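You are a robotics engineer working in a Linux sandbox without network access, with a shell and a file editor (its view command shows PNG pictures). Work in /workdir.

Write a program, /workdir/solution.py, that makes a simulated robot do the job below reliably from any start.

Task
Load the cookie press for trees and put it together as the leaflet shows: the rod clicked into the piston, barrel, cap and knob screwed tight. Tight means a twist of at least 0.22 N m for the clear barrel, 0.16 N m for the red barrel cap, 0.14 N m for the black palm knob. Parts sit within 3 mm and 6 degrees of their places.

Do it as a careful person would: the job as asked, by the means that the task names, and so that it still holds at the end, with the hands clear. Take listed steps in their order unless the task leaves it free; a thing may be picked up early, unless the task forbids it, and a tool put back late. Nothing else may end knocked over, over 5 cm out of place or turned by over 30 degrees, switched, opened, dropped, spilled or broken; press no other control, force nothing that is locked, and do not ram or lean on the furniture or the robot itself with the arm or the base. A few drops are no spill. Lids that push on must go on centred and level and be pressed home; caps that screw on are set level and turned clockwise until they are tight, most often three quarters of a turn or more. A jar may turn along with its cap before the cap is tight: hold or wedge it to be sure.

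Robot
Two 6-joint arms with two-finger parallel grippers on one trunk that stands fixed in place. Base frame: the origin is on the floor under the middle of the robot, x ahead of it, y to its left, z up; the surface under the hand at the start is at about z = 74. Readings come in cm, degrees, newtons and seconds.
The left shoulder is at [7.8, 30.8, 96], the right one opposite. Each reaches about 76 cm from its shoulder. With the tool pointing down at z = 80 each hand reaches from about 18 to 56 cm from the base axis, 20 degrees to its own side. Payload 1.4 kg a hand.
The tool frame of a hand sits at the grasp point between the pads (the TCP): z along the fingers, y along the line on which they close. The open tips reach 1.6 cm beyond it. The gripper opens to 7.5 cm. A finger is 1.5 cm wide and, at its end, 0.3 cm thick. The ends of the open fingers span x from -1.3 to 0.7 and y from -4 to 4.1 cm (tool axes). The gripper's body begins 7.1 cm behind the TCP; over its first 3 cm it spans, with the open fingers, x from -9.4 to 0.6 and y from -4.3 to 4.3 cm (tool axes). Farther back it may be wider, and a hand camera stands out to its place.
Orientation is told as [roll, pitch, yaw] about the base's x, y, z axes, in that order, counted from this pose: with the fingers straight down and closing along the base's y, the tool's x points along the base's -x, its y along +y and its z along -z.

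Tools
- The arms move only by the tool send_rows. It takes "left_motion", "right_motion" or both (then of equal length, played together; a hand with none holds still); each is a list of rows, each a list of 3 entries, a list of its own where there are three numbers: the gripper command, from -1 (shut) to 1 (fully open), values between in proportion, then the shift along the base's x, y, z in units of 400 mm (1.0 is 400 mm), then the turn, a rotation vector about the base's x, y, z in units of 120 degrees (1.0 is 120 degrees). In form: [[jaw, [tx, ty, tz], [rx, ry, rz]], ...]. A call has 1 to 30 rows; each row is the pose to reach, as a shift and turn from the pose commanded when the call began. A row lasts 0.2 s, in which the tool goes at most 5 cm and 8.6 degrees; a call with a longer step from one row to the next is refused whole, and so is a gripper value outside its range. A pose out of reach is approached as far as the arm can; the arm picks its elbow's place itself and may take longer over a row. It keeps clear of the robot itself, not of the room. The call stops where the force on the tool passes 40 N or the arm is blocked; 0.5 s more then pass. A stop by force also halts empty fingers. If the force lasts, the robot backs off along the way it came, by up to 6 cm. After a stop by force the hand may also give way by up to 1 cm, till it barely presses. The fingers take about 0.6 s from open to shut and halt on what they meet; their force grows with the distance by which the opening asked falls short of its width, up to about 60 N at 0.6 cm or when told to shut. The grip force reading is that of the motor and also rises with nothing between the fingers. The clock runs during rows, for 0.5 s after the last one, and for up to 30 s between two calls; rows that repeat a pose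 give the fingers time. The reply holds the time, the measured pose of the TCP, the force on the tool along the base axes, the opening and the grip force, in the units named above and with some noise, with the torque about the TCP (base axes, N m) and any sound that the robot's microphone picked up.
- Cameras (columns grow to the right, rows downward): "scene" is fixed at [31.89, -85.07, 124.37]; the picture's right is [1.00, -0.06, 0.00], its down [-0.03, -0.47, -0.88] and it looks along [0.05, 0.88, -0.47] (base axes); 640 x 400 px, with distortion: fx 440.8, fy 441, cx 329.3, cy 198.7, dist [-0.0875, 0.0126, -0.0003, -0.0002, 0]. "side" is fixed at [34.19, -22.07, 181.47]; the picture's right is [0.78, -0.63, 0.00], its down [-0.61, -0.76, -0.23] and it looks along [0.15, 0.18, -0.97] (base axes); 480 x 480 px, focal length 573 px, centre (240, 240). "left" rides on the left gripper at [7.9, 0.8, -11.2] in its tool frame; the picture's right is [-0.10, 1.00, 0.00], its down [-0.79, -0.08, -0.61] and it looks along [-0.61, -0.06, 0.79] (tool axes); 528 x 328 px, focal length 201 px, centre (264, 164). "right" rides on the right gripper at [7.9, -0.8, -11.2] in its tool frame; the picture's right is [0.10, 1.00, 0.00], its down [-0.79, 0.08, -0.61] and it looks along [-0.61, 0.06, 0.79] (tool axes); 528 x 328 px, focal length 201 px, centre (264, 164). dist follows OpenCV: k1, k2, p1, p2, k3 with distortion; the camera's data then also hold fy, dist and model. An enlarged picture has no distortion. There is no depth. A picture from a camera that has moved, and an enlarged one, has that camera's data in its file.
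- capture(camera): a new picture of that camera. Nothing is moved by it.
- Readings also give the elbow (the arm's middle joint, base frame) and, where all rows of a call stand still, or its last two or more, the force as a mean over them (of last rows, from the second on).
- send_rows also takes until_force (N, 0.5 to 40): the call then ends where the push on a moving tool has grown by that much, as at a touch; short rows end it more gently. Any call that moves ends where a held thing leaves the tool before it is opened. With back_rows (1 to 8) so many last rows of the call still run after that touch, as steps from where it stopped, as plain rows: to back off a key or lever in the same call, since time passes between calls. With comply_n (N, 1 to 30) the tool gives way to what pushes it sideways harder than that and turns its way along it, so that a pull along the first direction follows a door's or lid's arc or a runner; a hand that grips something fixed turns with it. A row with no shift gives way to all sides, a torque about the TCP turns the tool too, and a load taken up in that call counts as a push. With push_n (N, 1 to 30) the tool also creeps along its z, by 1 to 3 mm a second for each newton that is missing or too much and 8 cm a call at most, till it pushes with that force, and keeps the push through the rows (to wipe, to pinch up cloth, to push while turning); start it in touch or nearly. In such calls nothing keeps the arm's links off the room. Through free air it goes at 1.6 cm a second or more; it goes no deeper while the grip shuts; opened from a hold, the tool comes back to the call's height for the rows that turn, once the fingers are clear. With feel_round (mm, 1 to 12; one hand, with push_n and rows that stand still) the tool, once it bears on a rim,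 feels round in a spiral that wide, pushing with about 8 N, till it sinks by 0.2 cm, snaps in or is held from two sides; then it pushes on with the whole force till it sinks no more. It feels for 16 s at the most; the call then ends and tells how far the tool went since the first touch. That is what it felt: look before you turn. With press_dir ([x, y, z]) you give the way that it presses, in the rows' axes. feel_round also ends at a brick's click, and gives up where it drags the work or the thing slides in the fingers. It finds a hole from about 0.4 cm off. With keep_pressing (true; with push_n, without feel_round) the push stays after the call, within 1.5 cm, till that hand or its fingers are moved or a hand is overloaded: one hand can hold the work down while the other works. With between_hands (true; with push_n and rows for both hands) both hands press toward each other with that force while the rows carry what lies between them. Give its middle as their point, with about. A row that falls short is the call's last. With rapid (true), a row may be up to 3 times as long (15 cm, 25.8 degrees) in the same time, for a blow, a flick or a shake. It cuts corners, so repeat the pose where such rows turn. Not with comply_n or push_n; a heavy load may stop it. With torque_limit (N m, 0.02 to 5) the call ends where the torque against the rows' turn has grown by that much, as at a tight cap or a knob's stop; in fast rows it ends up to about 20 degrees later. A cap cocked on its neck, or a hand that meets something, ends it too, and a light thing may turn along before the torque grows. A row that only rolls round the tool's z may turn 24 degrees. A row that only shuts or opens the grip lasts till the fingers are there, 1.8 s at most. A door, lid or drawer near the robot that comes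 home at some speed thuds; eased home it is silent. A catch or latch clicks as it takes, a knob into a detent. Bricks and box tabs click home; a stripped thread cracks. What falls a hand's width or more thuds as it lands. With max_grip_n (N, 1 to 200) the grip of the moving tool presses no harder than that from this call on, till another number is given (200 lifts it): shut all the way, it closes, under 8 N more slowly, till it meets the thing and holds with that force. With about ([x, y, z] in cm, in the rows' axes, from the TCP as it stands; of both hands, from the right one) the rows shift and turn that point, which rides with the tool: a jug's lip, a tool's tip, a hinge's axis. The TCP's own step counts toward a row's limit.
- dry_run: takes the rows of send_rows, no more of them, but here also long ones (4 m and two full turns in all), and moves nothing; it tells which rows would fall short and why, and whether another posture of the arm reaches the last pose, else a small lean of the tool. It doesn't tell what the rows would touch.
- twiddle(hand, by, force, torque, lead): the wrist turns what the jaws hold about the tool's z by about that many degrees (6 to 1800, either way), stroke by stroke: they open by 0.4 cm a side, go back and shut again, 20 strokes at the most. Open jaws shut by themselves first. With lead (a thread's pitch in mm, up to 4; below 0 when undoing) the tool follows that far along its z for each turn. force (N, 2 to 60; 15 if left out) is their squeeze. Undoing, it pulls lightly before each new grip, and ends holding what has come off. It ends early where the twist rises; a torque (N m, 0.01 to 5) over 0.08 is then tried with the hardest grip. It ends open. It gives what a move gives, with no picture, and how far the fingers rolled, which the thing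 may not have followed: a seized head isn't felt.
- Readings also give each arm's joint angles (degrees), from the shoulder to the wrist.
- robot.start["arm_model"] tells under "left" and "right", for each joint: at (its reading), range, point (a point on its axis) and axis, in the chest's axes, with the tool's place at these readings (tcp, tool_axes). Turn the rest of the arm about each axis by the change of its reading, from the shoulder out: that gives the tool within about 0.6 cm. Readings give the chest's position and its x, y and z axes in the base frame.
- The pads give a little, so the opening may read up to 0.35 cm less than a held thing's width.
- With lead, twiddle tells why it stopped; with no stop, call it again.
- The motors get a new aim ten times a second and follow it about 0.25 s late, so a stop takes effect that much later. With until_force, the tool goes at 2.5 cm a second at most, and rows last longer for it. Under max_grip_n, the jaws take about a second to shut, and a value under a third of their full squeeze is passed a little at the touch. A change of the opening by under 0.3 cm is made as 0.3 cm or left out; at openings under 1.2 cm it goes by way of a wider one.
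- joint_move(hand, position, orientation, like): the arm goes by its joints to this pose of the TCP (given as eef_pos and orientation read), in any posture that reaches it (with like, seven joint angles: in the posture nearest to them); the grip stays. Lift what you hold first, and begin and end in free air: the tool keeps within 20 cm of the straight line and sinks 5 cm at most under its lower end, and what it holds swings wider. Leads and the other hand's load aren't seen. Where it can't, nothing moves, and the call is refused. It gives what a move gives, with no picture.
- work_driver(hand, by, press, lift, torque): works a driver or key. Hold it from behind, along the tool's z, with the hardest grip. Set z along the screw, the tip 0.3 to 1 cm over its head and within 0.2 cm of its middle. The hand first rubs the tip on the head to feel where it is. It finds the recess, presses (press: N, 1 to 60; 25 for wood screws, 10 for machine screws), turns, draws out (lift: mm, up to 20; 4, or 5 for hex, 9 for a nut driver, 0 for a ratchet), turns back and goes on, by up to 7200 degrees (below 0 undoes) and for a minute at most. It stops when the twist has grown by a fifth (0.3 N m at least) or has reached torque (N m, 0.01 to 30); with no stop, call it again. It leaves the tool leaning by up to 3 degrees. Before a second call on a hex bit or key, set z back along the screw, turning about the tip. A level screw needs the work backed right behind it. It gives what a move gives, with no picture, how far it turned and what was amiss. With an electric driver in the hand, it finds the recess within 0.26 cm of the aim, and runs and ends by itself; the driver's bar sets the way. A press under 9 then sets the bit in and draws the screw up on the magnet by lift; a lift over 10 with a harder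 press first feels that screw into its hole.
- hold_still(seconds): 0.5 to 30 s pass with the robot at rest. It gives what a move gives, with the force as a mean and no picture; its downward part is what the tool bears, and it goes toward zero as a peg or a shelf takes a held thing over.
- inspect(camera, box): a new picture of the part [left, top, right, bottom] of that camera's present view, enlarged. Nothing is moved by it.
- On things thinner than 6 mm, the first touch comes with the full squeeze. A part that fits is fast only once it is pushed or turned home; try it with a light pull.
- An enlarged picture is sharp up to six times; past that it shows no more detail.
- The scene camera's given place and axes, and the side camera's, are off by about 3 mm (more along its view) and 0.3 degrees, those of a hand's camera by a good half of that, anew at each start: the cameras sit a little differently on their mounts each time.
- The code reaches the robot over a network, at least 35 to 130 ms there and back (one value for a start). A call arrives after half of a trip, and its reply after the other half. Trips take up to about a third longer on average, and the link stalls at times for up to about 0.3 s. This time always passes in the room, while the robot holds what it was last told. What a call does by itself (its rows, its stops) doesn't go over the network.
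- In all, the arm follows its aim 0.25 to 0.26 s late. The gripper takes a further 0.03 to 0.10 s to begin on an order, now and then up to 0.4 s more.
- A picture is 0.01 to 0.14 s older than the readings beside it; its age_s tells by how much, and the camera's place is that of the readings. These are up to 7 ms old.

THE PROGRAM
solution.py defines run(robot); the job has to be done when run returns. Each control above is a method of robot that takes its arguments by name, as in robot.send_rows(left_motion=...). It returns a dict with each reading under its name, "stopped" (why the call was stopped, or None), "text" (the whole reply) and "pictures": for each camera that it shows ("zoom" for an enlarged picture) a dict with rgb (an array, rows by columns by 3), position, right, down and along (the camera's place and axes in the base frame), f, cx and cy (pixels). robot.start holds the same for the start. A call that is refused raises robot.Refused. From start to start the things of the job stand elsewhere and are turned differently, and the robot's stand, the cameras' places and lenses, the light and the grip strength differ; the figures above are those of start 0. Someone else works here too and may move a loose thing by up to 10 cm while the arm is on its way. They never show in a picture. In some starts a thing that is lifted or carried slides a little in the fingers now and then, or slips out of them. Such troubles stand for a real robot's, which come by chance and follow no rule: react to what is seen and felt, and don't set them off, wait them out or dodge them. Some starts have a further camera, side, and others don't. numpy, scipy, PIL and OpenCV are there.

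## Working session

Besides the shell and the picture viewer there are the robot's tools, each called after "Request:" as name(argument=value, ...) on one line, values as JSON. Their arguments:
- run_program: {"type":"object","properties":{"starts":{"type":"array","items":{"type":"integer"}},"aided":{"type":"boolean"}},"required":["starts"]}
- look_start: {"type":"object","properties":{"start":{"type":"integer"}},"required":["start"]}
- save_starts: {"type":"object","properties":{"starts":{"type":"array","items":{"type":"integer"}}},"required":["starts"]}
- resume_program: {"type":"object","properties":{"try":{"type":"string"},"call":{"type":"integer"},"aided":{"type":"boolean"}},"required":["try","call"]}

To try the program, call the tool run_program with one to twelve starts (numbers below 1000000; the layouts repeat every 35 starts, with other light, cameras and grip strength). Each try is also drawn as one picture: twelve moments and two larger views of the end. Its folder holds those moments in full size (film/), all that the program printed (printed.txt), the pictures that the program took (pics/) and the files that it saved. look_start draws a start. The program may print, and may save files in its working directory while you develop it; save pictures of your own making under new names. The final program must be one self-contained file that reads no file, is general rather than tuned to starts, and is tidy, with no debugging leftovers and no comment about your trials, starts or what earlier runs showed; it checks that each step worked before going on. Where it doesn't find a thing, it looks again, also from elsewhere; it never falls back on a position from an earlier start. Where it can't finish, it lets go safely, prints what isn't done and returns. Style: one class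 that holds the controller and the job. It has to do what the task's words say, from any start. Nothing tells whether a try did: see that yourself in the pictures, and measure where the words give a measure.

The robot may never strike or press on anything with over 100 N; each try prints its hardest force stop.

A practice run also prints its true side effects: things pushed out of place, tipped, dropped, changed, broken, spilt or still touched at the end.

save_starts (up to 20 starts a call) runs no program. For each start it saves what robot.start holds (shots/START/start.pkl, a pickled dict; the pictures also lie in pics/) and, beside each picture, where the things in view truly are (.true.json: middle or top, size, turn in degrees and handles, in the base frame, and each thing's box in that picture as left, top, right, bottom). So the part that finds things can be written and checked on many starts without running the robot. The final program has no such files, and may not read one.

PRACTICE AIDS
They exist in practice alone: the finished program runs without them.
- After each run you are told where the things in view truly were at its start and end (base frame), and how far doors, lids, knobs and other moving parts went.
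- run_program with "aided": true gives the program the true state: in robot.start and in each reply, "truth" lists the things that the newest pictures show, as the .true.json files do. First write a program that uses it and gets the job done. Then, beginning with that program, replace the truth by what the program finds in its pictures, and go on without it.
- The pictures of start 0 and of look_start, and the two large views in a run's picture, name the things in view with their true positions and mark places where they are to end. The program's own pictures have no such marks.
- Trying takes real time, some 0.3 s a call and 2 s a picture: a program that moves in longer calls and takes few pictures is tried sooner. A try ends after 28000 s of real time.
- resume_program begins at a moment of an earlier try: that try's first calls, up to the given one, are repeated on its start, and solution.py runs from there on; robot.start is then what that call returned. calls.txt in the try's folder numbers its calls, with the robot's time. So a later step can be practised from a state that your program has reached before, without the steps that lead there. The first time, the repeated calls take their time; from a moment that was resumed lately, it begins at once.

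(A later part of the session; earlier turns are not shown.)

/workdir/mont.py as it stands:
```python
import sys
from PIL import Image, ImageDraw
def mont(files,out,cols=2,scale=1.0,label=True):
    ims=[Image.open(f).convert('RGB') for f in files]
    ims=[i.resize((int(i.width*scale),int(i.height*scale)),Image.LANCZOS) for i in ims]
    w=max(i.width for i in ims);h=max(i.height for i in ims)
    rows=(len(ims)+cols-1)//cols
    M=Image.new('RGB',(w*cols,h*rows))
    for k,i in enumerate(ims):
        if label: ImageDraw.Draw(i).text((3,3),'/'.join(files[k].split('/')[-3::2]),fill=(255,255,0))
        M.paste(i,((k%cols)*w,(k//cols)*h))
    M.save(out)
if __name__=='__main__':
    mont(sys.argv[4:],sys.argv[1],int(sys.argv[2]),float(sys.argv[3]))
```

```bash
cd /workdir; cat runs/002*/printed.txt | grep -v '^left_\|^chest'; cat runs/002*/calls.txt
```

```text
cat: 'runs/002*/printed.txt': No such file or directory
cat: 'runs/002*/calls.txt': No such file or directory
```

```bash
cd /workdir; ls runs; cat runs/004*/printed.txt | grep -v '^left_\|^chest' | cut -c1-400 | sed 's/dict_keys(.*\]) dict/ dict/' | head -90; cat runs/004*/calls.txt
```

```text
001_start0
004_start0
/workdir/runs/004_start0 True
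2.984339475631714 dict_keys(['stopped', 'text', 'time_s', 'left_eef_pos', 'left_orientation', 'left_contact_force', 'left_wrist_torque', 'left_gripper_width', 'left_grasp_force', 'left_joint angles', 'left_elbow', 'right_eef_pos', 'right_orientation', 'right_contact_force', 'right_wrist_torque', 'right_gripper_width', 'right_grasp_force', 'right_joint angles', 'right_elbow', "right joints allow a 
time_s: 2.6
right_eef_pos: [32.51, -17.15, 98.58]
right_orientation: [0.3, 0.0, -0.1]
right_contact_force: [1.7, 1.7, 0.7]
right_wrist_torque: [-0.02, 0.03, 0.0]
right_gripper_width: 7.5
right_grasp_force: 0.1
right_joint angles: [22.4, 13.6, 0.0, 88.0, 78.3, 89.8, 22.5]
right_elbow: [13.59, -26.91, 121.7]
right joints allow a turn about the tool's z of: [100.0, -150.0]
1.4740371704101562 dict_keys(['stopped', 'text', 'time_s', 'left_eef_pos', 'left_orientation', 'left_contact_force', 'left_mean force', 'left_wrist_torque', 'left_gripper_width', 'left_grasp_force', 'left_joint angles', 'left_elbow', 'right_eef_pos', 'right_orientation', 'right_contact_force', 'right_mean force', 'right_wrist_torque', 'right_gripper_width', 'right_grasp_force', 'right_joint angles
time_s: 4.1
right_eef_pos: [32.5, -17.14, 98.59]
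right_orientation: [0.2, 0.0, -0.1]
right_contact_force: [-1.2, -0.1, 0.2]
right_mean force: [-0.31, 0.2, 0.07]
right_wrist_torque: [-0.01, 0.01, -0.04]
right_gripper_width: 7.5
right_grasp_force: 0.1
right_joint angles: [22.4, 13.6, 0.0, 88.0, 78.3, 89.8, 22.5]
right_elbow: [13.59, -26.91, 121.7]
0.8172271251678467  dict_keys(['right'])
taken
0.616896390914917  dict_keys(['zoom'])
5.28 times; it has an f, cx and cy of its own
{'position': array([ 24.57, -17.94, 109.82]), 'right': array([-0.096 ,  0.9954,  0.0032]), 'down': array([0.7875, 0.0739, 0.6118]), 'along': array([ 0.6088,  0.0612, -0.791 ]), 'f': 1063.4, 'cx': 337.9, 'cy': 338.2, 'age_s': 0.046} (328, 528, 3)
0.3398127555847168 dict_keys(['stopped', 'text', 'right hand would fall short', 'pictures'])
right hand would fall short: row 3, 4, 5, 6, 7, 8, 9, 10 (row 3: joint 4 at its end (1 is at the shoulder); short by 2.8 cm and 0.0 degrees; no clear posture reaches the last pose from here)
1.4434070587158203 dict_keys(['stopped', 'text', 'time_s', 'left_eef_pos', 'left_orientation', 'left_contact_force', 'left_wrist_torque', 'left_gripper_width', 'left_grasp_force', 'left_joint angles', 'left_elbow', 'right_eef_pos', 'right_orientation', 'right_contact_force', 'right_wrist_torque', 'right_gripper_width', 'right_grasp_force', 'right_joint angles', 'right_elbow', 'chest position', 'ch
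time_s: 5.4
right_eef_pos: [40.03, -9.94, 90.17]
right_orientation: [0.0, -20.2, 30.0]
right_contact_force: [-2.6, -2.0, -0.4]
right_wrist_torque: [0.0, 0.03, 0.01]
right_gripper_width: 7.5
right_grasp_force: 0.1
right_joint angles: [30.5, 19.9, 0.0, 98.9, 40.9, 90.2, 0.5]
right_elbow: [15.49, -24.4, 120.82]
6.892807245254517 dict_keys(['stopped', 'text', 'time_s', 'left_eef_pos', 'left_orientation', 'left_contact_force', 'left_mean force', 'left_wrist_torque', 'left_gripper_width', 'left_grasp_force', 'left_joint angles', 'left_elbow', 'right_eef_pos', 'right_orientation', 'right_contact_force', 'right_mean force', 'right_wrist_torque', 'right_gripper_width', 'right_grasp_force', 'right_joint angles'
time_s: 12.0
right_eef_pos: [40.02, -9.95, 90.17]
right_orientation: [0.0, -20.2, 29.9]
right_contact_force: [0.5, 0.0, 0.4]
right_mean force: [-0.16, -0.21, 0.27]
right_wrist_torque: [-0.02, 0.0, 0.01]
right_gripper_width: 7.5
right_grasp_force: 0.0
right_joint angles: [30.5, 19.9, 0.0, 99.0, 41.0, 90.2, 0.5]
right_elbow: [15.49, -24.4, 120.82]
right joints allow a turn about the tool's z of: [120.0, -120.0]
14.759338140487671 dict_keys(['stopped', 'text', 'time_s', 'left_eef_pos', 'left_orientation', 'left_contact_force', 'left_mean force', 'left_wrist_torque', 'left_gripper_width', 'left_grasp_force', 'left_joint angles', 'left_elbow', 'right_eef_pos', 'right_orientation', 'right_contact_force', 'right_mean force', 'right_wrist_torque', 'right_gripper_width', 'right_grasp_force', 'right_joint angles
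time_s: 18.5
right_eef_pos: [40.01, -10.01, 90.02]
right_orientation: [0.1, -20.0, 29.9]
right_contact_force: [-0.1, 0.0, -0.2]
right_mean force: [0.07, 0.2, -0.01]
right_wrist_torque: [-0.01, 0.01, 0.03]
right_gripper_width: 0.0
right_grasp_force: 0.0
right_joint angles: [30.4, 20.1, 0.0, 99.1, 40.9, 90.1, 0.5]
right_elbow: [15.49, -24.4, 120.82]
fingers rolled: 0.0
strokes: 0
stopped: the jaws are shut, and hold nothing
1 2.6 s send_rows
2 4.1 s hold_still
3 4.2 s capture
4 4.3 s inspect
5 4.4 s dry_run
6 5.4 s joint_move
7 12.0 s send_rows
8 18.5 s twiddle
```

```bash
cd /workdir; cat > dev0.py <<'E'
import numpy as np, pickle, time
from scipy.spatial.transform import Rotation as Rot
R0=np.diag([-1.,1,-1])
def ori2R(o): return Rot.from_euler('xyz',o,degrees=True).as_matrix()@R0
def R2ori(R): return Rot.from_matrix(R@R0).as_euler('xyz',degrees=True)
def rv(v): return Rot.from_rotvec(v).as_matrix()
def logR(R): return Rot.from_matrix(R).as_rotvec()
def rz(a): return rv([0,0,np.radians(a)])
def ry(a): return rv([0,np.radians(a),0])
def rx(a): return rv([np.radians(a),0,0])
class Dev:
    def __init__(s,robot):
        s.robot=robot; s.r=robot.start; s.log=[]
        s.cmd={h:s.pose(h) for h in ('left','right')}
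        s.jaw={'left':1,'right':1}
    def pose(s,h): return np.array(s.r[h+'_eef_pos']),ori2R(s.r[h+'_orientation'])
    def move(s,h,p,R,step=3.,**kw):
        p0,Ra=s.cmd[h]; d=np.array(p)-p0; w=np.degrees(logR(R@Ra.T))
        n=int(max(1,np.ceil(np.linalg.norm(d)/step),np.ceil(np.linalg.norm(w)/8)))
        rows=[[s.jaw[h],list(d*i/n/40),list(w*i/n/120)] for i in range(1,n+1)]
        s.r=s.robot.send_rows(**{h+'_motion':rows},**kw)
        s.cmd[h]=(np.array(p,float),R)
        if s.r['stopped']: print('STOP',s.r['stopped'])
        return s.r
    def snap(s,cam,box=None,tag=''):
        r=s.robot.capture(camera=cam) if box is None else s.robot.inspect(camera=cam,box=[int(b) for b in box])
        pic=list(r['pictures'].values())[0]
        s.log.append(dict(cam=cam,pic=pic,read={k:v for k,v in s.r.items() if k not in('pictures','text')},tag=tag,cmd=dict(s.cmd),box=box))
        return pic
    def save(s): pickle.dump(dict(log=s.log,start=s.robot.start),open('log.pkl','wb'))
def proj(pic,P):
    d=np.asarray(P)-pic['position']; z=d@pic['along']
    return np.stack([pic['cx']+pic['f']*(d@pic['right'])/z,pic['cy']+pic['f']*(d@pic['down'])/z],-1)
E
cat > solution.py <<'E'
import sys; sys.path.insert(0,'/workdir')
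from dev0 import *
def run(robot):
    D=Dev(robot)
    rng=np.random.default_rng(1)
    for h,sg in (('right',-1),('left',1)):
        o='left' if h=='right' else 'right'
        D.move(o,[28,-sg*45,98],R0)
        for k in range(26):
            for _ in range(30):
                p=np.array([rng.uniform(26,48),sg*rng.uniform(-8,32),rng.uniform(89,99)])
                az=np.degrees(np.arctan2(p[1]-sg*30,p[0]-6))
                R=rz(az)@ry(-rng.uniform(-5,35))@rx(rng.uniform(-20,20))@rz(rng.uniform(-70,70))@R0
                p0,Ra=D.cmd[h]; d=p-p0; w=np.degrees(logR(R@Ra.T))
                t=robot.dry_run(**{h+'_motion':[[1,list(d*i/8/40),list(w*i/8/120)] for i in range(1,9)]})
                if 'would fall short' not in t['text']: break
            if k==0: print(t['text'])
            D.move(h,p,R,step=4)
            pp,RR=D.pose(h)
            print(h,np.round(pp-p,2),np.round(np.degrees(logR(RR@R.T)),1),D.r[h+'_contact_force'],D.r[h+'_wrist_torque'])
            D.snap(h)
            if k%9==0:
                # small moves back and forth
                for dd,ww in (([.3,0,0],0),([-.3,0,0],0),([0,.3,0],0),([0,-.3,0],0),([0,0,.5],0),([0,0,-.5],0)):
                    D.move(h,p+dd,R); D.snap(h,tag='small')
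                    pp,RR=D.pose(h); print('   small',dd,np.round(pp-p,2),np.round(np.degrees(logR(RR@R.T)),1))
    D.save()
E
```

```text
(no output)
```

Request:
run_program(starts=[0,13,18], aided=true)

```text
start 0: the program ran to its end; ended at 159 s after 237 calls; force stops 0; side effects: none; picture: runs/005_start0/film.png
truly, at the start (base frame, cm): foot ring middle [47.3, -2.7, 75.3], turned -17.0 degrees; green tree disc middle [39.0, 31.0, 76.3], turned -90.0 degrees; dough log middle [58.7, 9.8, 77.8], turned 96.0 degrees; white piston middle [39.5, 10.5, 75.1], turned 33.0 degrees; orange stop collar middle [33.0, -26.9, 75.2], turned 61.0 degrees; clear barrel middle [48.3, 10.8, 76.6], turned 106.0 degrees; steel rod middle [55.0, -12.0, 80.1], turned -90.0 degrees; red barrel cap middle [46.9, -37.3, 75.0], turned -166.0 degrees; black palm knob middle [49.4, -21.6, 75.4], turned 46.0 degrees; yellow star disc middle [39.0, 39.5, 76.3], turned -90.0 degrees; pink heart disc middle [39.0, 22.5, 76.3], turned -90.0 degrees; white coaster middle [54.0, 35.0, 74.3], turned -90.0 degrees
truly, at the end (base frame, cm): foot ring middle [47.3, -2.7, 75.3], turned -17.0 degrees; green tree disc middle [39.0, 31.0, 76.3], turned -90.0 degrees; dough log middle [58.7, 9.8, 77.8], turned 96.0 degrees; white piston middle [39.5, 10.5, 75.1], turned 33.0 degrees; orange stop collar middle [33.0, -26.9, 75.2], turned 61.0 degrees; clear barrel middle [48.3, 10.8, 76.6], turned 106.0 degrees; steel rod middle [55.0, -12.0, 80.1], turned -90.0 degrees; red barrel cap middle [46.9, -37.3, 75.0], turned -166.0 degrees; black palm knob middle [49.4, -21.6, 75.4], turned 46.0 degrees; pink heart disc middle [39.0, 22.5, 76.3], turned -90.0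 degrees; yellow star disc middle [39.0, 39.5, 76.3], turned -90.0 degrees; white coaster middle [54.0, 35.0, 74.3], turned -90.0 degrees
-0.06]
left [-0.11  0.04  0.18] [ 0.  -0.3  0.1] [-5.7, 3.3, -1.5] [0.02, -0.05, -0.03]
left [ 0.21 -0.08  0.13] [ 0.  -0.2  0.1] [0.9, -1.2, 0.9] [0.0, 0.04, 0.0]
left [0.03 0.18 0.03] [ 0.1 -0.   0.1] [-2.9, 2.3, -1.4] [0.01, -0.03, -0.04]
left [ 0.03 -0.12  0.09] [0.1 0.2 0.3] [1.1, -0.5, 1.7] [0.0, 0.04, 0.05]
left [ 0.11  0.2  -0.04] [ 0.2 -0.2 -0.2] [-1.0, 0.1, -1.3] [0.01, -0.04, -0.02]
left [-0.13 -0.02 -0.04] [-0.2  0.3 -0.1] [3.2, -2.1, 0.6] [-0.01, 0.04, 0.05]
left [-0.05  0.08  0.07] [ 0.1  0.3 -0.2] [1.0, -0.1, 1.3] [0.04, 0.01, -0.04]
   small [0.3, 0, 0] [0.09 0.09 0.05] [0.  0.1 0. ]
   small [-0.3, 0, 0] [-0.35  0.09 -0.09] [ 0.1  0.4 -0.1]
   small [0, 0.3, 0] [-0.13  0.27 -0.12] [0.1 0.3 0. ]
   small [0, -0.3, 0] [-0.05 -0.17 -0.03] [-0.1  0.1 -0. ]
   small [0, 0, 0.5] [-0.07  0.04  0.19] [0.2 0.5 0.1]
   small [0, 0, -0.5] [ 0.07 -0.08 -0.33] [-0.3 -0.1  0.1]
left [-0.02 -0.02  0.05] [-0.4  0.3  0.1] [-2.0, 3.2, -1.1] [-0.08, -0.01, 0.04]
left [0.16 0.07 0.22] [ 0.2 -0.3  0.3] [0.2, -1.0, 0.7] [0.06, 0.03, 0.0]
left [-0.06 -0.13  0.11] [-0.2  0.3  0.1] [2.2, -1.7, 0.8] [0.04, 0.04, 0.04]
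left [-0.12  0.36  0.29] [-0.1 -0.2  0. ] [-4.0, 4.4, -0.5] [-0.03, -0.04, -0.07]
left [ 0.14 -0.25  0.2 ] [-0.2 -0.3  0.2] [2.7, -1.9, 0.7] [0.05, -0.01, 0.04]
left [-0.12 -0.05  0.04] [-0.2  0.2 -0.3] [-6.0, 2.2, -1.5] [0.03, -0.03, 0.0]
left [ 0.07  0.07 -0.13] [ 0.1  0.3 -0.2] [3.4, -1.6, -0.2] [0.03, -0.03, -0.01]
left [-0.06  0.08  0.1 ] [ 0.2  0.1 -0.1] [-3.8, -0.4, -0.7] [0.03, -0.04, 0.02]
left [ 0.   -0.05  0.03] [0.2 0.2 0.2] [-2.4, -0.3, -1.9] [-0.05, -0.01, 0.0]
   small [0.3, 0, 0] [ 0.13 -0.05 -0.  ] [0.1 0.2 0.2]
   small [-0.3, 0, 0] [-0.29 -0.03 -0.06] [0.1 0.2 0.2]
   small [0, 0.3, 0] [-0.06  0.33  0.02] [ 0.2 -0.   0.4]
   small [0, -0.3, 0] [-0.03 -0.27  0.03] [0.1 0.1 0.1]
   small [0, 0, 0.5] [-0.07 -0.05  0.31] [0.1 0.2 0.1]
   small [0, 0, -0.5] [ 0.08 -0.02 -0.21] [ 0.2 -0.3  0.2]
left [-0.03 -0.11 -0.07] [-0.4 -0.  -0.4] [2.8, -1.6, 0.7] [0.04, 0.05, -0.03]
left [-0.03  0.08 -0.01] [ 0.   0.2 -0.1] [-2.8, 2.1, -1.0] [0.09, 0.05, -0.03]
left [-0.01 -0.02  0.09] [-0.2  0.1  0.3] [-1.1, 4.4, -0.6] [-0.06, 0.05, 0.02]
left [ 0.02  0.17 -0.  ] [ 0.1 -0.  -0.2] [2.7, -0.4, 0.5] [0.06, 0.01, -0.02]
left [-0.19  0.2   0.1 ] [0.1 0.1 0.3] [-5.0, 3.4, -2.2] [-0.01, -0.02, 0.03]
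left [ 0.09 -0.13 -0.1 ] [-0.   0.2 -0. ] [3.4, -3.0, 0.4] [0.0, 0.02, -0.02]
left [ 0.25 -0.02  0.05] [ 0.2 -0.1  0.2] [1.5, -1.7, 0.8] [-0.03, -0.02, 0.04]

start 13: the program ran to its end; ended at 159 s after 237 calls; force stops 0; side effects: none; picture: runs/005_start13/film.png
truly, at the start (base frame, cm): foot ring middle [39.6, -7.9, 75.3], turned 87.0 degrees; green tree disc middle [34.0, 20.5, 76.3], turned -87.0 degrees; dough log middle [63.2, 22.4, 77.8], turned -72.0 degrees; white piston middle [27.9, 2.6, 75.1], turned -22.0 degrees; orange stop collar middle [30.3, -38.7, 75.2], turned 109.0 degrees; clear barrel middle [50.2, 7.5, 76.6], turned -179.0 degrees; steel rod middle [50.0, -22.0, 80.1], turned -90.0 degrees; red barrel cap middle [46.4, -29.7, 75.0], turned -117.0 degrees; black palm knob middle [52.8, -14.3, 75.4], turned 23.0 degrees; pink heart disc middle [34.0, 12.5, 76.3], turned -90.0 degrees; yellow star disc middle [34.0, 29.5, 76.3], turned -90.0 degrees; white coaster middle [49.0, 25.0, 74.3], turned -90.0 degrees
truly, at the end (base frame, cm): foot ring middle [39.6, -7.9, 75.3], turned 87.0 degrees; green tree disc middle [34.0, 20.5, 76.3], turned -87.0 degrees; dough log middle [63.2, 22.4, 77.8], turned -72.0 degrees; white piston middle [27.9, 2.6, 75.1], turned -22.0 degrees; orange stop collar middle [30.3, -38.7, 75.2], turned 109.0 degrees; clear barrel middle [50.2, 7.5, 76.6], turned -179.0 degrees; steel rod middle [50.0, -22.0, 80.1], turned -90.0 degrees; red barrel cap middle [46.4, -29.7, 75.0], turned -117.0 degrees; black palm knob middle [52.8, -14.3, 75.4], turned 23.0 degrees; yellow star disc middle [34.0, 29.5, 76.3], turned -90.0 degrees; pink heart disc middle [34.0, 12.5, 76.3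], turned -90.0 degrees; white coaster middle [49.0, 25.0, 74.3], turned -90.0 degrees
.04]
left [ 0.05 -0.02  0.02] [-0.4 -0.4 -0.1] [-4.3, 0.7, -1.2] [0.01, -0.01, -0.01]
left [-0.01  0.12 -0.06] [ 0.1  0.5 -0.4] [1.1, -1.0, 0.9] [0.06, 0.04, 0.03]
left [0.16 0.1  0.05] [-0.2 -0.7  0.2] [-3.4, 3.8, -1.8] [-0.03, -0.07, -0.03]
left [-0.07 -0.01 -0.  ] [ 0.5  0.3 -0.2] [1.5, -1.3, 1.2] [0.01, 0.02, 0.06]
left [0.09 0.05 0.07] [ 0.1 -0.1 -0. ] [3.2, -2.4, -0.1] [0.03, 0.04, -0.05]
left [ 0.01 -0.21 -0.1 ] [0.2 0.3 0. ] [3.5, -1.3, 0.5] [-0.03, 0.04, 0.04]
left [ 0.04  0.02 -0.15] [ 0.1 -0.1 -0. ] [-1.1, 1.1, 0.0] [0.08, 0.0, -0.03]
   small [0.3, 0, 0] [ 0.21  0.09 -0.11] [ 0.1 -0.2  0. ]
   small [-0.3, 0, 0] [-0.21  0.06 -0.08] [ 0.1 -0.  -0. ]
   small [0, 0.3, 0] [-0.04  0.23 -0.08] [ 0.1 -0.1 -0. ]
   small [0, -0.3, 0] [ 0.   -0.18  0.03] [-0.2 -0.2 -0. ]
   small [0, 0, 0.5] [-0.05  0.11  0.16] [ 0.3  0.2 -0. ]
   small [0, 0, -0.5] [ 0.02  0.01 -0.33] [-0.2 -0.4  0.1]
left [-0.03  0.09  0.12] [-0.1 -0.2 -0. ] [1.8, -3.2, 1.1] [-0.01, 0.07, -0.03]
left [ 0.08 -0.04  0.27] [ 0.1 -0.4  0.1] [0.0, 0.2, 0.5] [0.02, -0.06, -0.01]
left [ 0.04  0.09 -0.07] [0.1 0.4 0.1] [1.1, 0.7, 1.4] [0.03, 0.07, -0.02]
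left [-0.13  0.04  0.22] [-0.1 -0.   0.1] [-4.0, 6.1, -1.0] [-0.03, -0.01, -0.03]
left [ 0.12 -0.02 -0.11] [-0.1 -0.1  0.4] [2.5, -2.8, 1.0] [-0.01, 0.04, 0.01]
left [-0.07 -0.23  0.16] [-0.  -0.3 -0.4] [-6.5, 3.0, -0.3] [-0.05, -0.04, -0.02]
left [-0.02  0.08 -0.14] [-0.   0.3  0.1] [0.8, 1.1, 1.7] [0.0, 0.04, -0.04]
left [-0.12 -0.13  0.11] [ 0.1 -0.3 -0.1] [-5.7, 0.7, -0.8] [-0.02, -0.05, -0.05]
left [-0.03  0.02 -0.14] [0.  0.4 0.2] [1.6, 0.2, 1.5] [0.03, 0.03, 0.05]
   small [0.3, 0, 0] [ 0.04  0.01 -0.09] [0.1 0.3 0.2]
   small [-0.3, 0, 0] [-0.31  0.02 -0.09] [0.  0.4 0.2]
   small [0, 0.3, 0] [-0.13  0.27 -0.02] [0.1 0.1 0.3]
   small [0, -0.3, 0] [-0.08 -0.22 -0.  ] [-0.2  0.1  0.3]
   small [0, 0, 0.5] [-0.06 -0.02  0.31] [0.  0.3 0.3]
   small [0, 0, -0.5] [ 0.05 -0.02 -0.28] [ 0.  -0.3  0.2]
left [-0.19  0.01  0.05] [-0.2 -0.1 -0.2] [-2.1, 2.1, -0.5] [-0.01, 0.01, -0.01]
left [-0.1   0.16  0.09] [ 0.3  0.1 -0.1] [-4.9, 3.6, -0.5] [0.02, 0.04, 0.01]
left [-0.05  0.05  0.07] [-0.4  0.3  0.2] [-0.2, 1.2, 0.5] [-0.02, -0.03, 0.04]
left [ 0.06  0.02 -0.06] [ 0.3  0.3 -0.5] [2.0, -1.6, 0.9] [0.08, -0.01, -0.01]
left [0.14 0.22 0.1 ] [-0.  -0.1  0.2] [-6.1, 4.2, -1.2] [0.02, -0.06, 0.05]
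left [-0.04  0.08 -0.18] [0.4 0.2 0. ] [3.0, -3.4, 0.1] [-0.04, 0.04, 0.0]
left [-0.01  0.1   0.07] [0.3 0.2 0. ] [2.2, -2.1, 0.7] [0.02, -0.06, 0.07]

start 18: the program ran to its end; ended at 162 s after 237 calls; force stops 0; side effects: none; picture: runs/005_start18/film.png
truly, at the start (base frame, cm): foot ring middle [44.1, 2.4, 75.3], turned -63.0 degrees; green tree disc middle [34.0, 21.0, 76.3], turned -90.0 degrees; dough log middle [53.1, 11.9, 77.8], turned 22.0 degrees; white piston middle [26.1, -6.3, 75.1], turned 80.0 degrees; orange stop collar middle [58.4, -14.2, 75.2], turned -103.0 degrees; clear barrel middle [48.2, -10.2, 76.6], turned 72.0 degrees; steel rod middle [50.0, -22.0, 80.1], turned -90.0 degrees; red barrel cap middle [29.8, -21.3, 75.0], turned -96.0 degrees; black palm knob middle [35.3, -31.0, 75.4], turned -84.0 degrees; pink heart disc middle [34.0, 12.5, 76.3], turned -90.0 degrees; yellow star disc middle [34.0, 29.5, 76.3], turned -90.0 degrees; white coaster middle [49.0, 25.0, 74.3], turned -90.0 degrees
truly, at the end (base frame, cm): foot ring middle [44.1, 2.4, 75.3], turned -63.0 degrees; green tree disc middle [34.0, 21.0, 76.3], turned -90.0 degrees; dough log middle [53.1, 11.9, 77.8], turned 22.0 degrees; white piston middle [26.1, -6.3, 75.1], turned 80.0 degrees; orange stop collar middle [58.4, -14.2, 75.2], turned -103.0 degrees; clear barrel middle [48.2, -10.2, 76.6], turned 72.0 degrees; steel rod middle [50.0, -22.0, 80.1], turned -90.0 degrees; red barrel cap middle [29.8, -21.3, 75.0], turned -96.0 degrees; black palm knob middle [35.3, -31.0, 75.4], turned -84.0 degrees; yellow star disc middle [34.0, 29.5, 76.3], turned -90.0 degrees; pink heart disc middle [34.0, 12.5, 76.3], turned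 -90.0 degrees; white coaster middle [49.0, 25.0, 74.3], turned -90.0 degrees

left [-0.04  0.03  0.1 ] [-0.2  0.   0.2] [-5.0, 1.6, -2.3] [-0.03, -0.04, 0.0]
left [0.08 0.05 0.17] [ 0.3  0.1 -0.1] [1.5, -0.4, 1.1] [0.0, -0.03, -0.03]
left [0.01 0.05 0.11] [-0.1 -0.2  0.2] [-3.7, 2.6, -0.9] [0.08, -0.03, -0.03]
left [-0.05 -0.   -0.  ] [0.1 0.4 0.2] [1.1, -1.5, -0.4] [0.01, 0.03, 0.01]
left [0.12 0.23 0.1 ] [-0.1 -0.3  0.2] [1.5, -1.9, 0.2] [0.07, -0.02, -0.01]
left [ 0.06  0.04 -0.33] [-0.   0.2 -0.1] [3.4, -2.7, 0.9] [0.05, 0.03, 0.04]
left [ 0.13  0.14 -0.14] [0.2 0.  0.2] [2.7, -2.6, 0.5] [0.08, -0.04, -0.04]
   small [0.3, 0, 0] [ 0.23  0.17 -0.11] [ 0.2 -0.1  0.2]
   small [-0.3, 0, 0] [-0.14  0.07 -0.18] [0.2 0.1 0.1]
   small [0, 0.3, 0] [ 0.06  0.27 -0.02] [ 0.  -0.1  0.1]
   small [0, -0.3, 0] [ 0.03 -0.05 -0.01] [-0.1 -0.   0.2]
   small [0, 0, 0.5] [-0.06  0.19  0.21] [0.3 0.3 0.2]
   small [0, 0, -0.5] [-0.02  0.06 -0.28] [-0.3 -0.3  0.2]
left [-0.09  0.1   0.13] [-0.4  0.1  0.1] [1.4, -1.6, 1.7] [0.01, 0.09, -0.04]
left [0.04 0.13 0.27] [-0.2 -0.4 -0. ] [-4.0, -0.5, -1.2] [0.01, -0.04, 0.04]
left [ 0.02 -0.1   0.02] [-0.3  0.4  0.2] [1.2, -1.2, 0.6] [0.0, 0.06, -0.01]
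left [-0.06  0.17  0.1 ] [-0.1 -0.2 -0.1] [-3.3, 4.0, -1.1] [-0.08, 0.02, -0.08]
left [-0.05  0.01  0.06] [-0.3 -0.3  0.2] [2.1, -1.8, 0.9] [-0.01, 0.06, 0.01]
left [-0.36  0.21  0.12] [-0.3 -0.2 -0. ] [-7.4, 2.5, -1.5] [0.0, -0.09, -0.05]
left [ 0.05  0.05 -0.09] [-0.   0.3  0.1] [4.6, -2.2, -0.1] [0.0, 0.11, -0.09]
left [-0.08  0.14  0.13] [ 0.2 -0.2  0.1] [-4.7, -1.2, -1.0] [0.04, -0.02, -0.01]
left [-0.2  -0.01 -0.04] [0.1 0.2 0.3] [1.5, 0.4, 1.0] [0.02, 0.05, 0.02]
   small [0.3, 0, 0] [ 0.01 -0.02  0.01] [0.1 0.1 0.3]
   small [-0.3, 0, 0] [-0.35  0.01 -0.07] [0.1 0.2 0.3]
   small [0, 0.3, 0] [-0.22  0.25  0.01] [ 0.1 -0.   0.3]
   small [0, -0.3, 0] [-0.17 -0.18  0.06] [-0.1  0.1  0.3]
   small [0, 0, 0.5] [-0.11 -0.04  0.46] [-0.   0.1  0. ]
   small [0, 0, -0.5] [-0.04  0.   -0.21] [ 0.  -0.1  0. ]
left [-0.13  0.01  0.04] [-0.2 -0.1  0. ] [-4.2, 2.9, -1.7] [-0.05, -0.02, -0.08]
left [-0.14  0.14 -0.02] [0.2 0.1 0.2] [-2.2, 2.8, -1.9] [-0.08, -0.01, -0.07]
left [-0.02  0.01  0.12] [-0.4  0.3  0.2] [-1.3, 1.3, -0.9] [0.0, 0.02, 0.04]
left [-0.03  0.03 -0.04] [ 0.3  0.1 -0.3] [0.3, -0.9, 1.0] [-0.05, -0.04, -0.02]
left [-0.21  0.26  0.04] [ 0.1 -0.   0.2] [-4.9, 3.7, -2.1] [-0.03, -0.06, 0.03]
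left [ 0.15 -0.03 -0.23] [-0.   0.2  0.1] [2.3, -2.0, 0.4] [0.0, 0.0, 0.01]
left [-0.04 -0.18  0.22] [ 0.2  0.1 -0.2] [3.0, -2.0, 1.0] [-0.01, -0.07, 0.02]
```

```bash
cd /workdir; ls -la runs/* | grep -E "runs|log.pkl|printed"; head -50 runs/*start13/printed.txt
```

```text
runs/001_start0:
-rw-r--r-- 1 agent agent   10075 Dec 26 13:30 printed.txt
runs/004_start0:
-rw-r--r-- 1 agent agent    7166 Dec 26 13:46 printed.txt
runs/005_start0:
-rw-r--r-- 1 agent agent 48521356 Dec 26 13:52 log.pkl
-rw-r--r-- 1 agent agent     6235 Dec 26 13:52 printed.txt
runs/005_start13:
-rw-r--r-- 1 agent agent 48524349 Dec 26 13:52 log.pkl
-rw-r--r-- 1 agent agent     6225 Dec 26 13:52 printed.txt
runs/005_start18:
-rw-r--r-- 1 agent agent 48525315 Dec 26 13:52 log.pkl
-rw-r--r-- 1 agent agent     6255 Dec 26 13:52 printed.txt
every row is in reach
right [-0.01  0.16 -0.03] [0.1 0.4 0.2] [1.7, 1.3, -0.5] [-0.01, 0.01, 0.01]
   small [0.3, 0, 0] [ 0.13  0.11 -0.1 ] [0.1 0.4 0.1]
   small [-0.3, 0, 0] [-0.17  0.09 -0.04] [0.  0.3 0.1]
   small [0, 0.3, 0] [-0.15  0.31 -0.05] [0.  0.3 0.1]
   small [0, -0.3, 0] [-0.13 -0.27 -0.08] [-0.   0.5  0.1]
   small [0, 0, 0.5] [-0.14 -0.07  0.2 ] [ 0.   0.6 -0. ]
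   small [0, 0, -0.5] [ 0.01  0.02 -0.32] [ 0.1 -0.   0. ]
right [-0.01 -0.01  0.04] [ 0.1  0.3 -0.2] [-1.7, -1.5, -0.4] [0.05, -0.02, 0.06]
right [ 0.03 -0.16  0.09] [ 0.3 -0.5 -0.2] [-0.7, -1.4, -1.5] [0.04, -0.01, -0.04]
right [0.09 0.04 0.07] [ 0.1 -0.2 -0. ] [-1.4, -0.6, -0.8] [0.04, 0.01, 0.01]
right [-0.04  0.01 -0.18] [-0.3  0.2 -0.1] [-2.1, -2.5, -1.1] [0.01, -0.03, 0.04]
right [ 0.09 -0.02 -0.  ] [-0.2 -0.2  0.2] [2.2, 3.1, 1.8] [0.0, -0.04, 0.0]
right [-0.01 -0.05  0.01] [ 0.   0.2 -0.1] [-4.5, -4.3, -2.0] [0.07, -0.03, 0.06]
right [ 0.01  0.12 -0.06] [0.  0.2 0.1] [-0.4, 2.5, 0.9] [-0.01, 0.02, -0.05]
right [ 0.06 -0.2   0.05] [-0.1 -0.1 -0.2] [-2.5, -2.2, -0.2] [-0.05, -0.01, 0.02]
right [-0.13  0.02  0.11] [0.2 0.1 0.6] [-5.2, -4.7, -2.0] [0.02, -0.05, 0.01]
   small [0.3, 0, 0] [0.14 0.08 0.17] [0.1 0.  0.2]
   small [-0.3, 0, 0] [-0.26 -0.05 -0.28] [-0.4  0.4  0.2]
   small [0, 0.3, 0] [0.02 0.27 0.25] [ 0.2 -0.1  0.2]
   small [0, -0.3, 0] [-0.09 -0.26 -0.18] [-0.4  0.4  0.2]
   small [0, 0, 0.5] [-0.07 -0.03  0.33] [-0.2  0.2  0.2]
   small [0, 0, -0.5] [-0.04  0.06 -0.35] [0.  0.1 0.2]
right [0.02 0.04 0.04] [0.1 0.2 0.1] [1.4, 2.6, 1.9] [0.01, 0.0, -0.02]
right [-0.03 -0.03  0.02] [-0.1 -0.1  0.1] [-6.2, 1.1, -1.4] [-0.1, -0.05, 0.04]
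right [-0.03 -0.05 -0.02] [-0.1  0.3 -0.3] [3.3, 1.2, 1.5] [0.02, 0.01, 0.04]
right [-0.04  0.12 -0.02] [ 0.  -0.   0.1] [-6.7, -0.5, -2.8] [0.07, -0.08, 0.02]
right [ 0.04 -0.01  0.14] [ 0.  -0.3 -0.2] [-0.2, 0.1, -0.8] [0.01, -0.01, -0.05]
right [ 0.08  0.09 -0.19] [0.3 0.1 0.2] [3.6, 0.8, 0.8] [-0.01, -0.01, -0.05]
right [-0.12  0.02  0.01] [ 0.3 -0.1 -0. ] [1.3, 0.9, 0.3] [0.02, 0.05, 0.0]
right [-0.06 -0.09  0.03] [-0.4 -0.2 -0.1] [-3.1, -0.5, -1.7] [-0.03, 0.0, -0.05]
right [ 0.16 -0.05  0.21] [ 0.5 -0.4  0.1] [0.1, -1.1, 1.1] [0.0, -0.01, 0.03]
   small [0.3, 0, 0] [ 0.24 -0.09  0.04] [ 0.3 -0.1  0.1]
   small [-0.3, 0, 0] [-0.21 -0.14 -0.21] [0.1 0.4 0.2]
   small [0, 0.3, 0] [-0.03  0.23  0.04] [0.4 0.  0.3]
   small [0, -0.3, 0] [ 0.01 -0.21 -0.05] [0.1 0.3 0.2]
   small [0, 0, 0.5] [-0.09 -0.1   0.2 ] [0.  0.4 0.3]
   small [0, 0, -0.5] [ 0.01 -0.04 -0.28] [ 0.3 -0.1  0.2]
right [ 0.15 -0.09 -0.02] [-0.2  0.1 -0. ] [-2.4, -0.4, -0.9] [-0.06, -0.08, -0.01]
right [ 0.02 -0.    0.12] [ 0.2  0.1 -0. ] [-4.2, -3.5, -1.4] [0.1, -0.05, -0.01]
right [ 0.1  -0.   -0.06] [ 0.1 -0.1 -0.2] [-1.0, -2.5, -1.7] [0.07, 0.0, -0.03]
right [-0.11 -0.06  0.01] [ 0.  -0.3  0.4] [-4.1, -2.1, -1.4] [-0.02, -0.02, -0.02]
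right [ 0.06 -0.03 -0.08] [-0.3  0.1  0.2] [2.9, -0.7, 1.0] [0.0, 0.01, 0.02]
right [-0.11 -0.07 -0.03] [-0.1  0.2 -0.1] [-3.6, -1.4, -0.6] [-0.02, -0.06, 0.06]
right [-0.04 -0.2   0.01] [0.1 0.4 0.1] [-3.7, -3.4, -0.3] [0.03, -0.02, -0.02]
every row is in reach
left [-0.01 -0.1  -0.09] [ 0.   0.  -0.1] [5.6, -3.8, 1.2] [-0.01, 0.05, -0.03]
   small [0.3, 0, 0] [ 0.28 -0.06  0.38] [-0.4 -0.5  0.1]
   small [-0.3, 0, 0] [-0.25  0.04 -0.16] [0.2 0.3 0. ]
   small [0, 0.3, 0] [-0.15  0.26 -0.32] [ 0.3  0.5 -0.1]
```

```bash
cd /workdir; df -h . | tail -1; ls runs/005_start0/pics | head -12
cat > solution.py <<'E'
import sys; sys.path.insert(0,'/workdir')
from dev0 import *
def run(robot):
    D=Dev(robot)
    T={t['name']:t for t in robot.start['truth']}
    def zoom(cam,P,rad,tag):
        pic=D.snap(cam,tag=tag+' full')
        u=proj(pic,P); z=(P-pic['position'])@pic['along']; r=pic['f']*rad/z
        D.snap(cam,[max(0,u[0]-r*1.6),max(0,u[1]-r),min(528,u[0]+r*1.6),min(328,u[1]+r)],tag)
    for h,names in (('left',['green tree disc','white piston','clear barrel','dough log']),('right',['foot ring','steel rod','black palm knob','red barrel cap','orange stop collar'])):
        for n in names:
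            t=T[n]; c=np.array(t['centre']); top=t['foot_top_z'][1]
            sg=1 if h=='left' else -1
            az=np.degrees(np.arctan2(c[1]-sg*30,c[0]-6))
            rad=max(t['size'])*.5+1.5
            for pitch in ((10,) if n not in('clear barrel','foot ring','black palm knob') else (10,35,-15)):
                R=rz(az)@ry(-pitch)@R0
                if n=='dough log': R=rz(az)@ry(-30)@R0
                p=np.array([c[0],c[1],top])-R[:,2]*4.5+R[:,0]*(0 if pitch>0 else -1)
                if n=='steel rod': R=rz(az)@ry(-25)@R0; p=np.array([c[0],c[1],top])-R[:,2]*3+R[:,0]*1; c=c+[0,0,3]; rad=4
                q=D.cmd[h][0].copy(); q[2]=max(q[2],90); D.move(h,q,D.cmd[h][1])
                q=p.copy(); q[2]=90; D.move(h,q,R,step=4)
                D.move(h,p,R)
                zoom(h,c,rad,n)
        q=D.cmd[h][0].copy(); q[2]=95; D.move(h,q,D.cmd[h][1]); D.move(h,[28,sg*40,96],R0)
    for n in ['clear barrel','foot ring','steel rod','black palm knob','white piston','red barrel cap']:
        pic=robot.start['pictures']['scene']; u=proj(pic,np.array(T[n]['centre']))
        D.snap('scene',[u[0]-53,u[1]-33,u[0]+53,u[1]+33],n)
    D.save()
E
```

```text
/dev/vda        252G  1.8G   80G   3% /
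000_left.json
000_left.png
000_right.json
000_right.png
000_scene.json
000_scene.png
000_side.json
000_side.png
004_right.json
004_right.png
006_right.json
006_right.png
```

Request:
run_program(starts=[0], aided=true)

```text
start 0: the program ran to its end; ended at 72 s after 85 calls; force stops 0; side effects: none; picture: runs/006_start0/film.png
truly, at the start (base frame, cm): foot ring middle [47.3, -2.7, 75.3], turned -17.0 degrees; green tree disc middle [39.0, 31.0, 76.3], turned -90.0 degrees; dough log middle [58.7, 9.8, 77.8], turned 96.0 degrees; white piston middle [39.5, 10.5, 75.1], turned 33.0 degrees; orange stop collar middle [33.0, -26.9, 75.2], turned 61.0 degrees; clear barrel middle [48.3, 10.8, 76.6], turned 106.0 degrees; steel rod middle [55.0, -12.0, 80.1], turned -90.0 degrees; red barrel cap middle [46.9, -37.3, 75.0], turned -166.0 degrees; black palm knob middle [49.4, -21.6, 75.4], turned 46.0 degrees; yellow star disc middle [39.0, 39.5, 76.3], turned -90.0 degrees; pink heart disc middle [39.0, 22.5, 76.3], turned -90.0 degrees; white coaster middle [54.0, 35.0, 74.3], turned -90.0 degrees
truly, at the end (base frame, cm): foot ring middle [47.3, -2.7, 75.3], turned -17.0 degrees; green tree disc middle [39.0, 31.0, 76.3], turned -90.0 degrees; dough log middle [58.7, 9.8, 77.8], turned 96.0 degrees; white piston middle [39.5, 10.5, 75.1], turned 33.0 degrees; orange stop collar middle [33.0, -26.9, 75.2], turned 61.0 degrees; clear barrel middle [48.3, 10.8, 76.6], turned 106.0 degrees; steel rod middle [55.0, -12.0, 80.1], turned -90.0 degrees; red barrel cap middle [46.9, -37.3, 75.0], turned -166.0 degrees; black palm knob middle [49.4, -21.6, 75.4], turned 46.0 degrees; yellow star disc middle [39.0, 39.5, 76.3],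 turned -90.0 degrees; pink heart disc middle [39.0, 22.5, 76.3], turned -90.0 degrees; white coaster middle [54.0, 35.0, 74.3], turned -90.0 degrees
```

```bash
cd /workdir; R=$(ls -d runs/* | tail -1); echo $R; ls $R/pics/*zoom.png | wc -l; python3 mont.py v/a.png 3 1.2 $(ls $R/pics/*zoom.png | head -15)
```

```text
runs/006_start0
21
```

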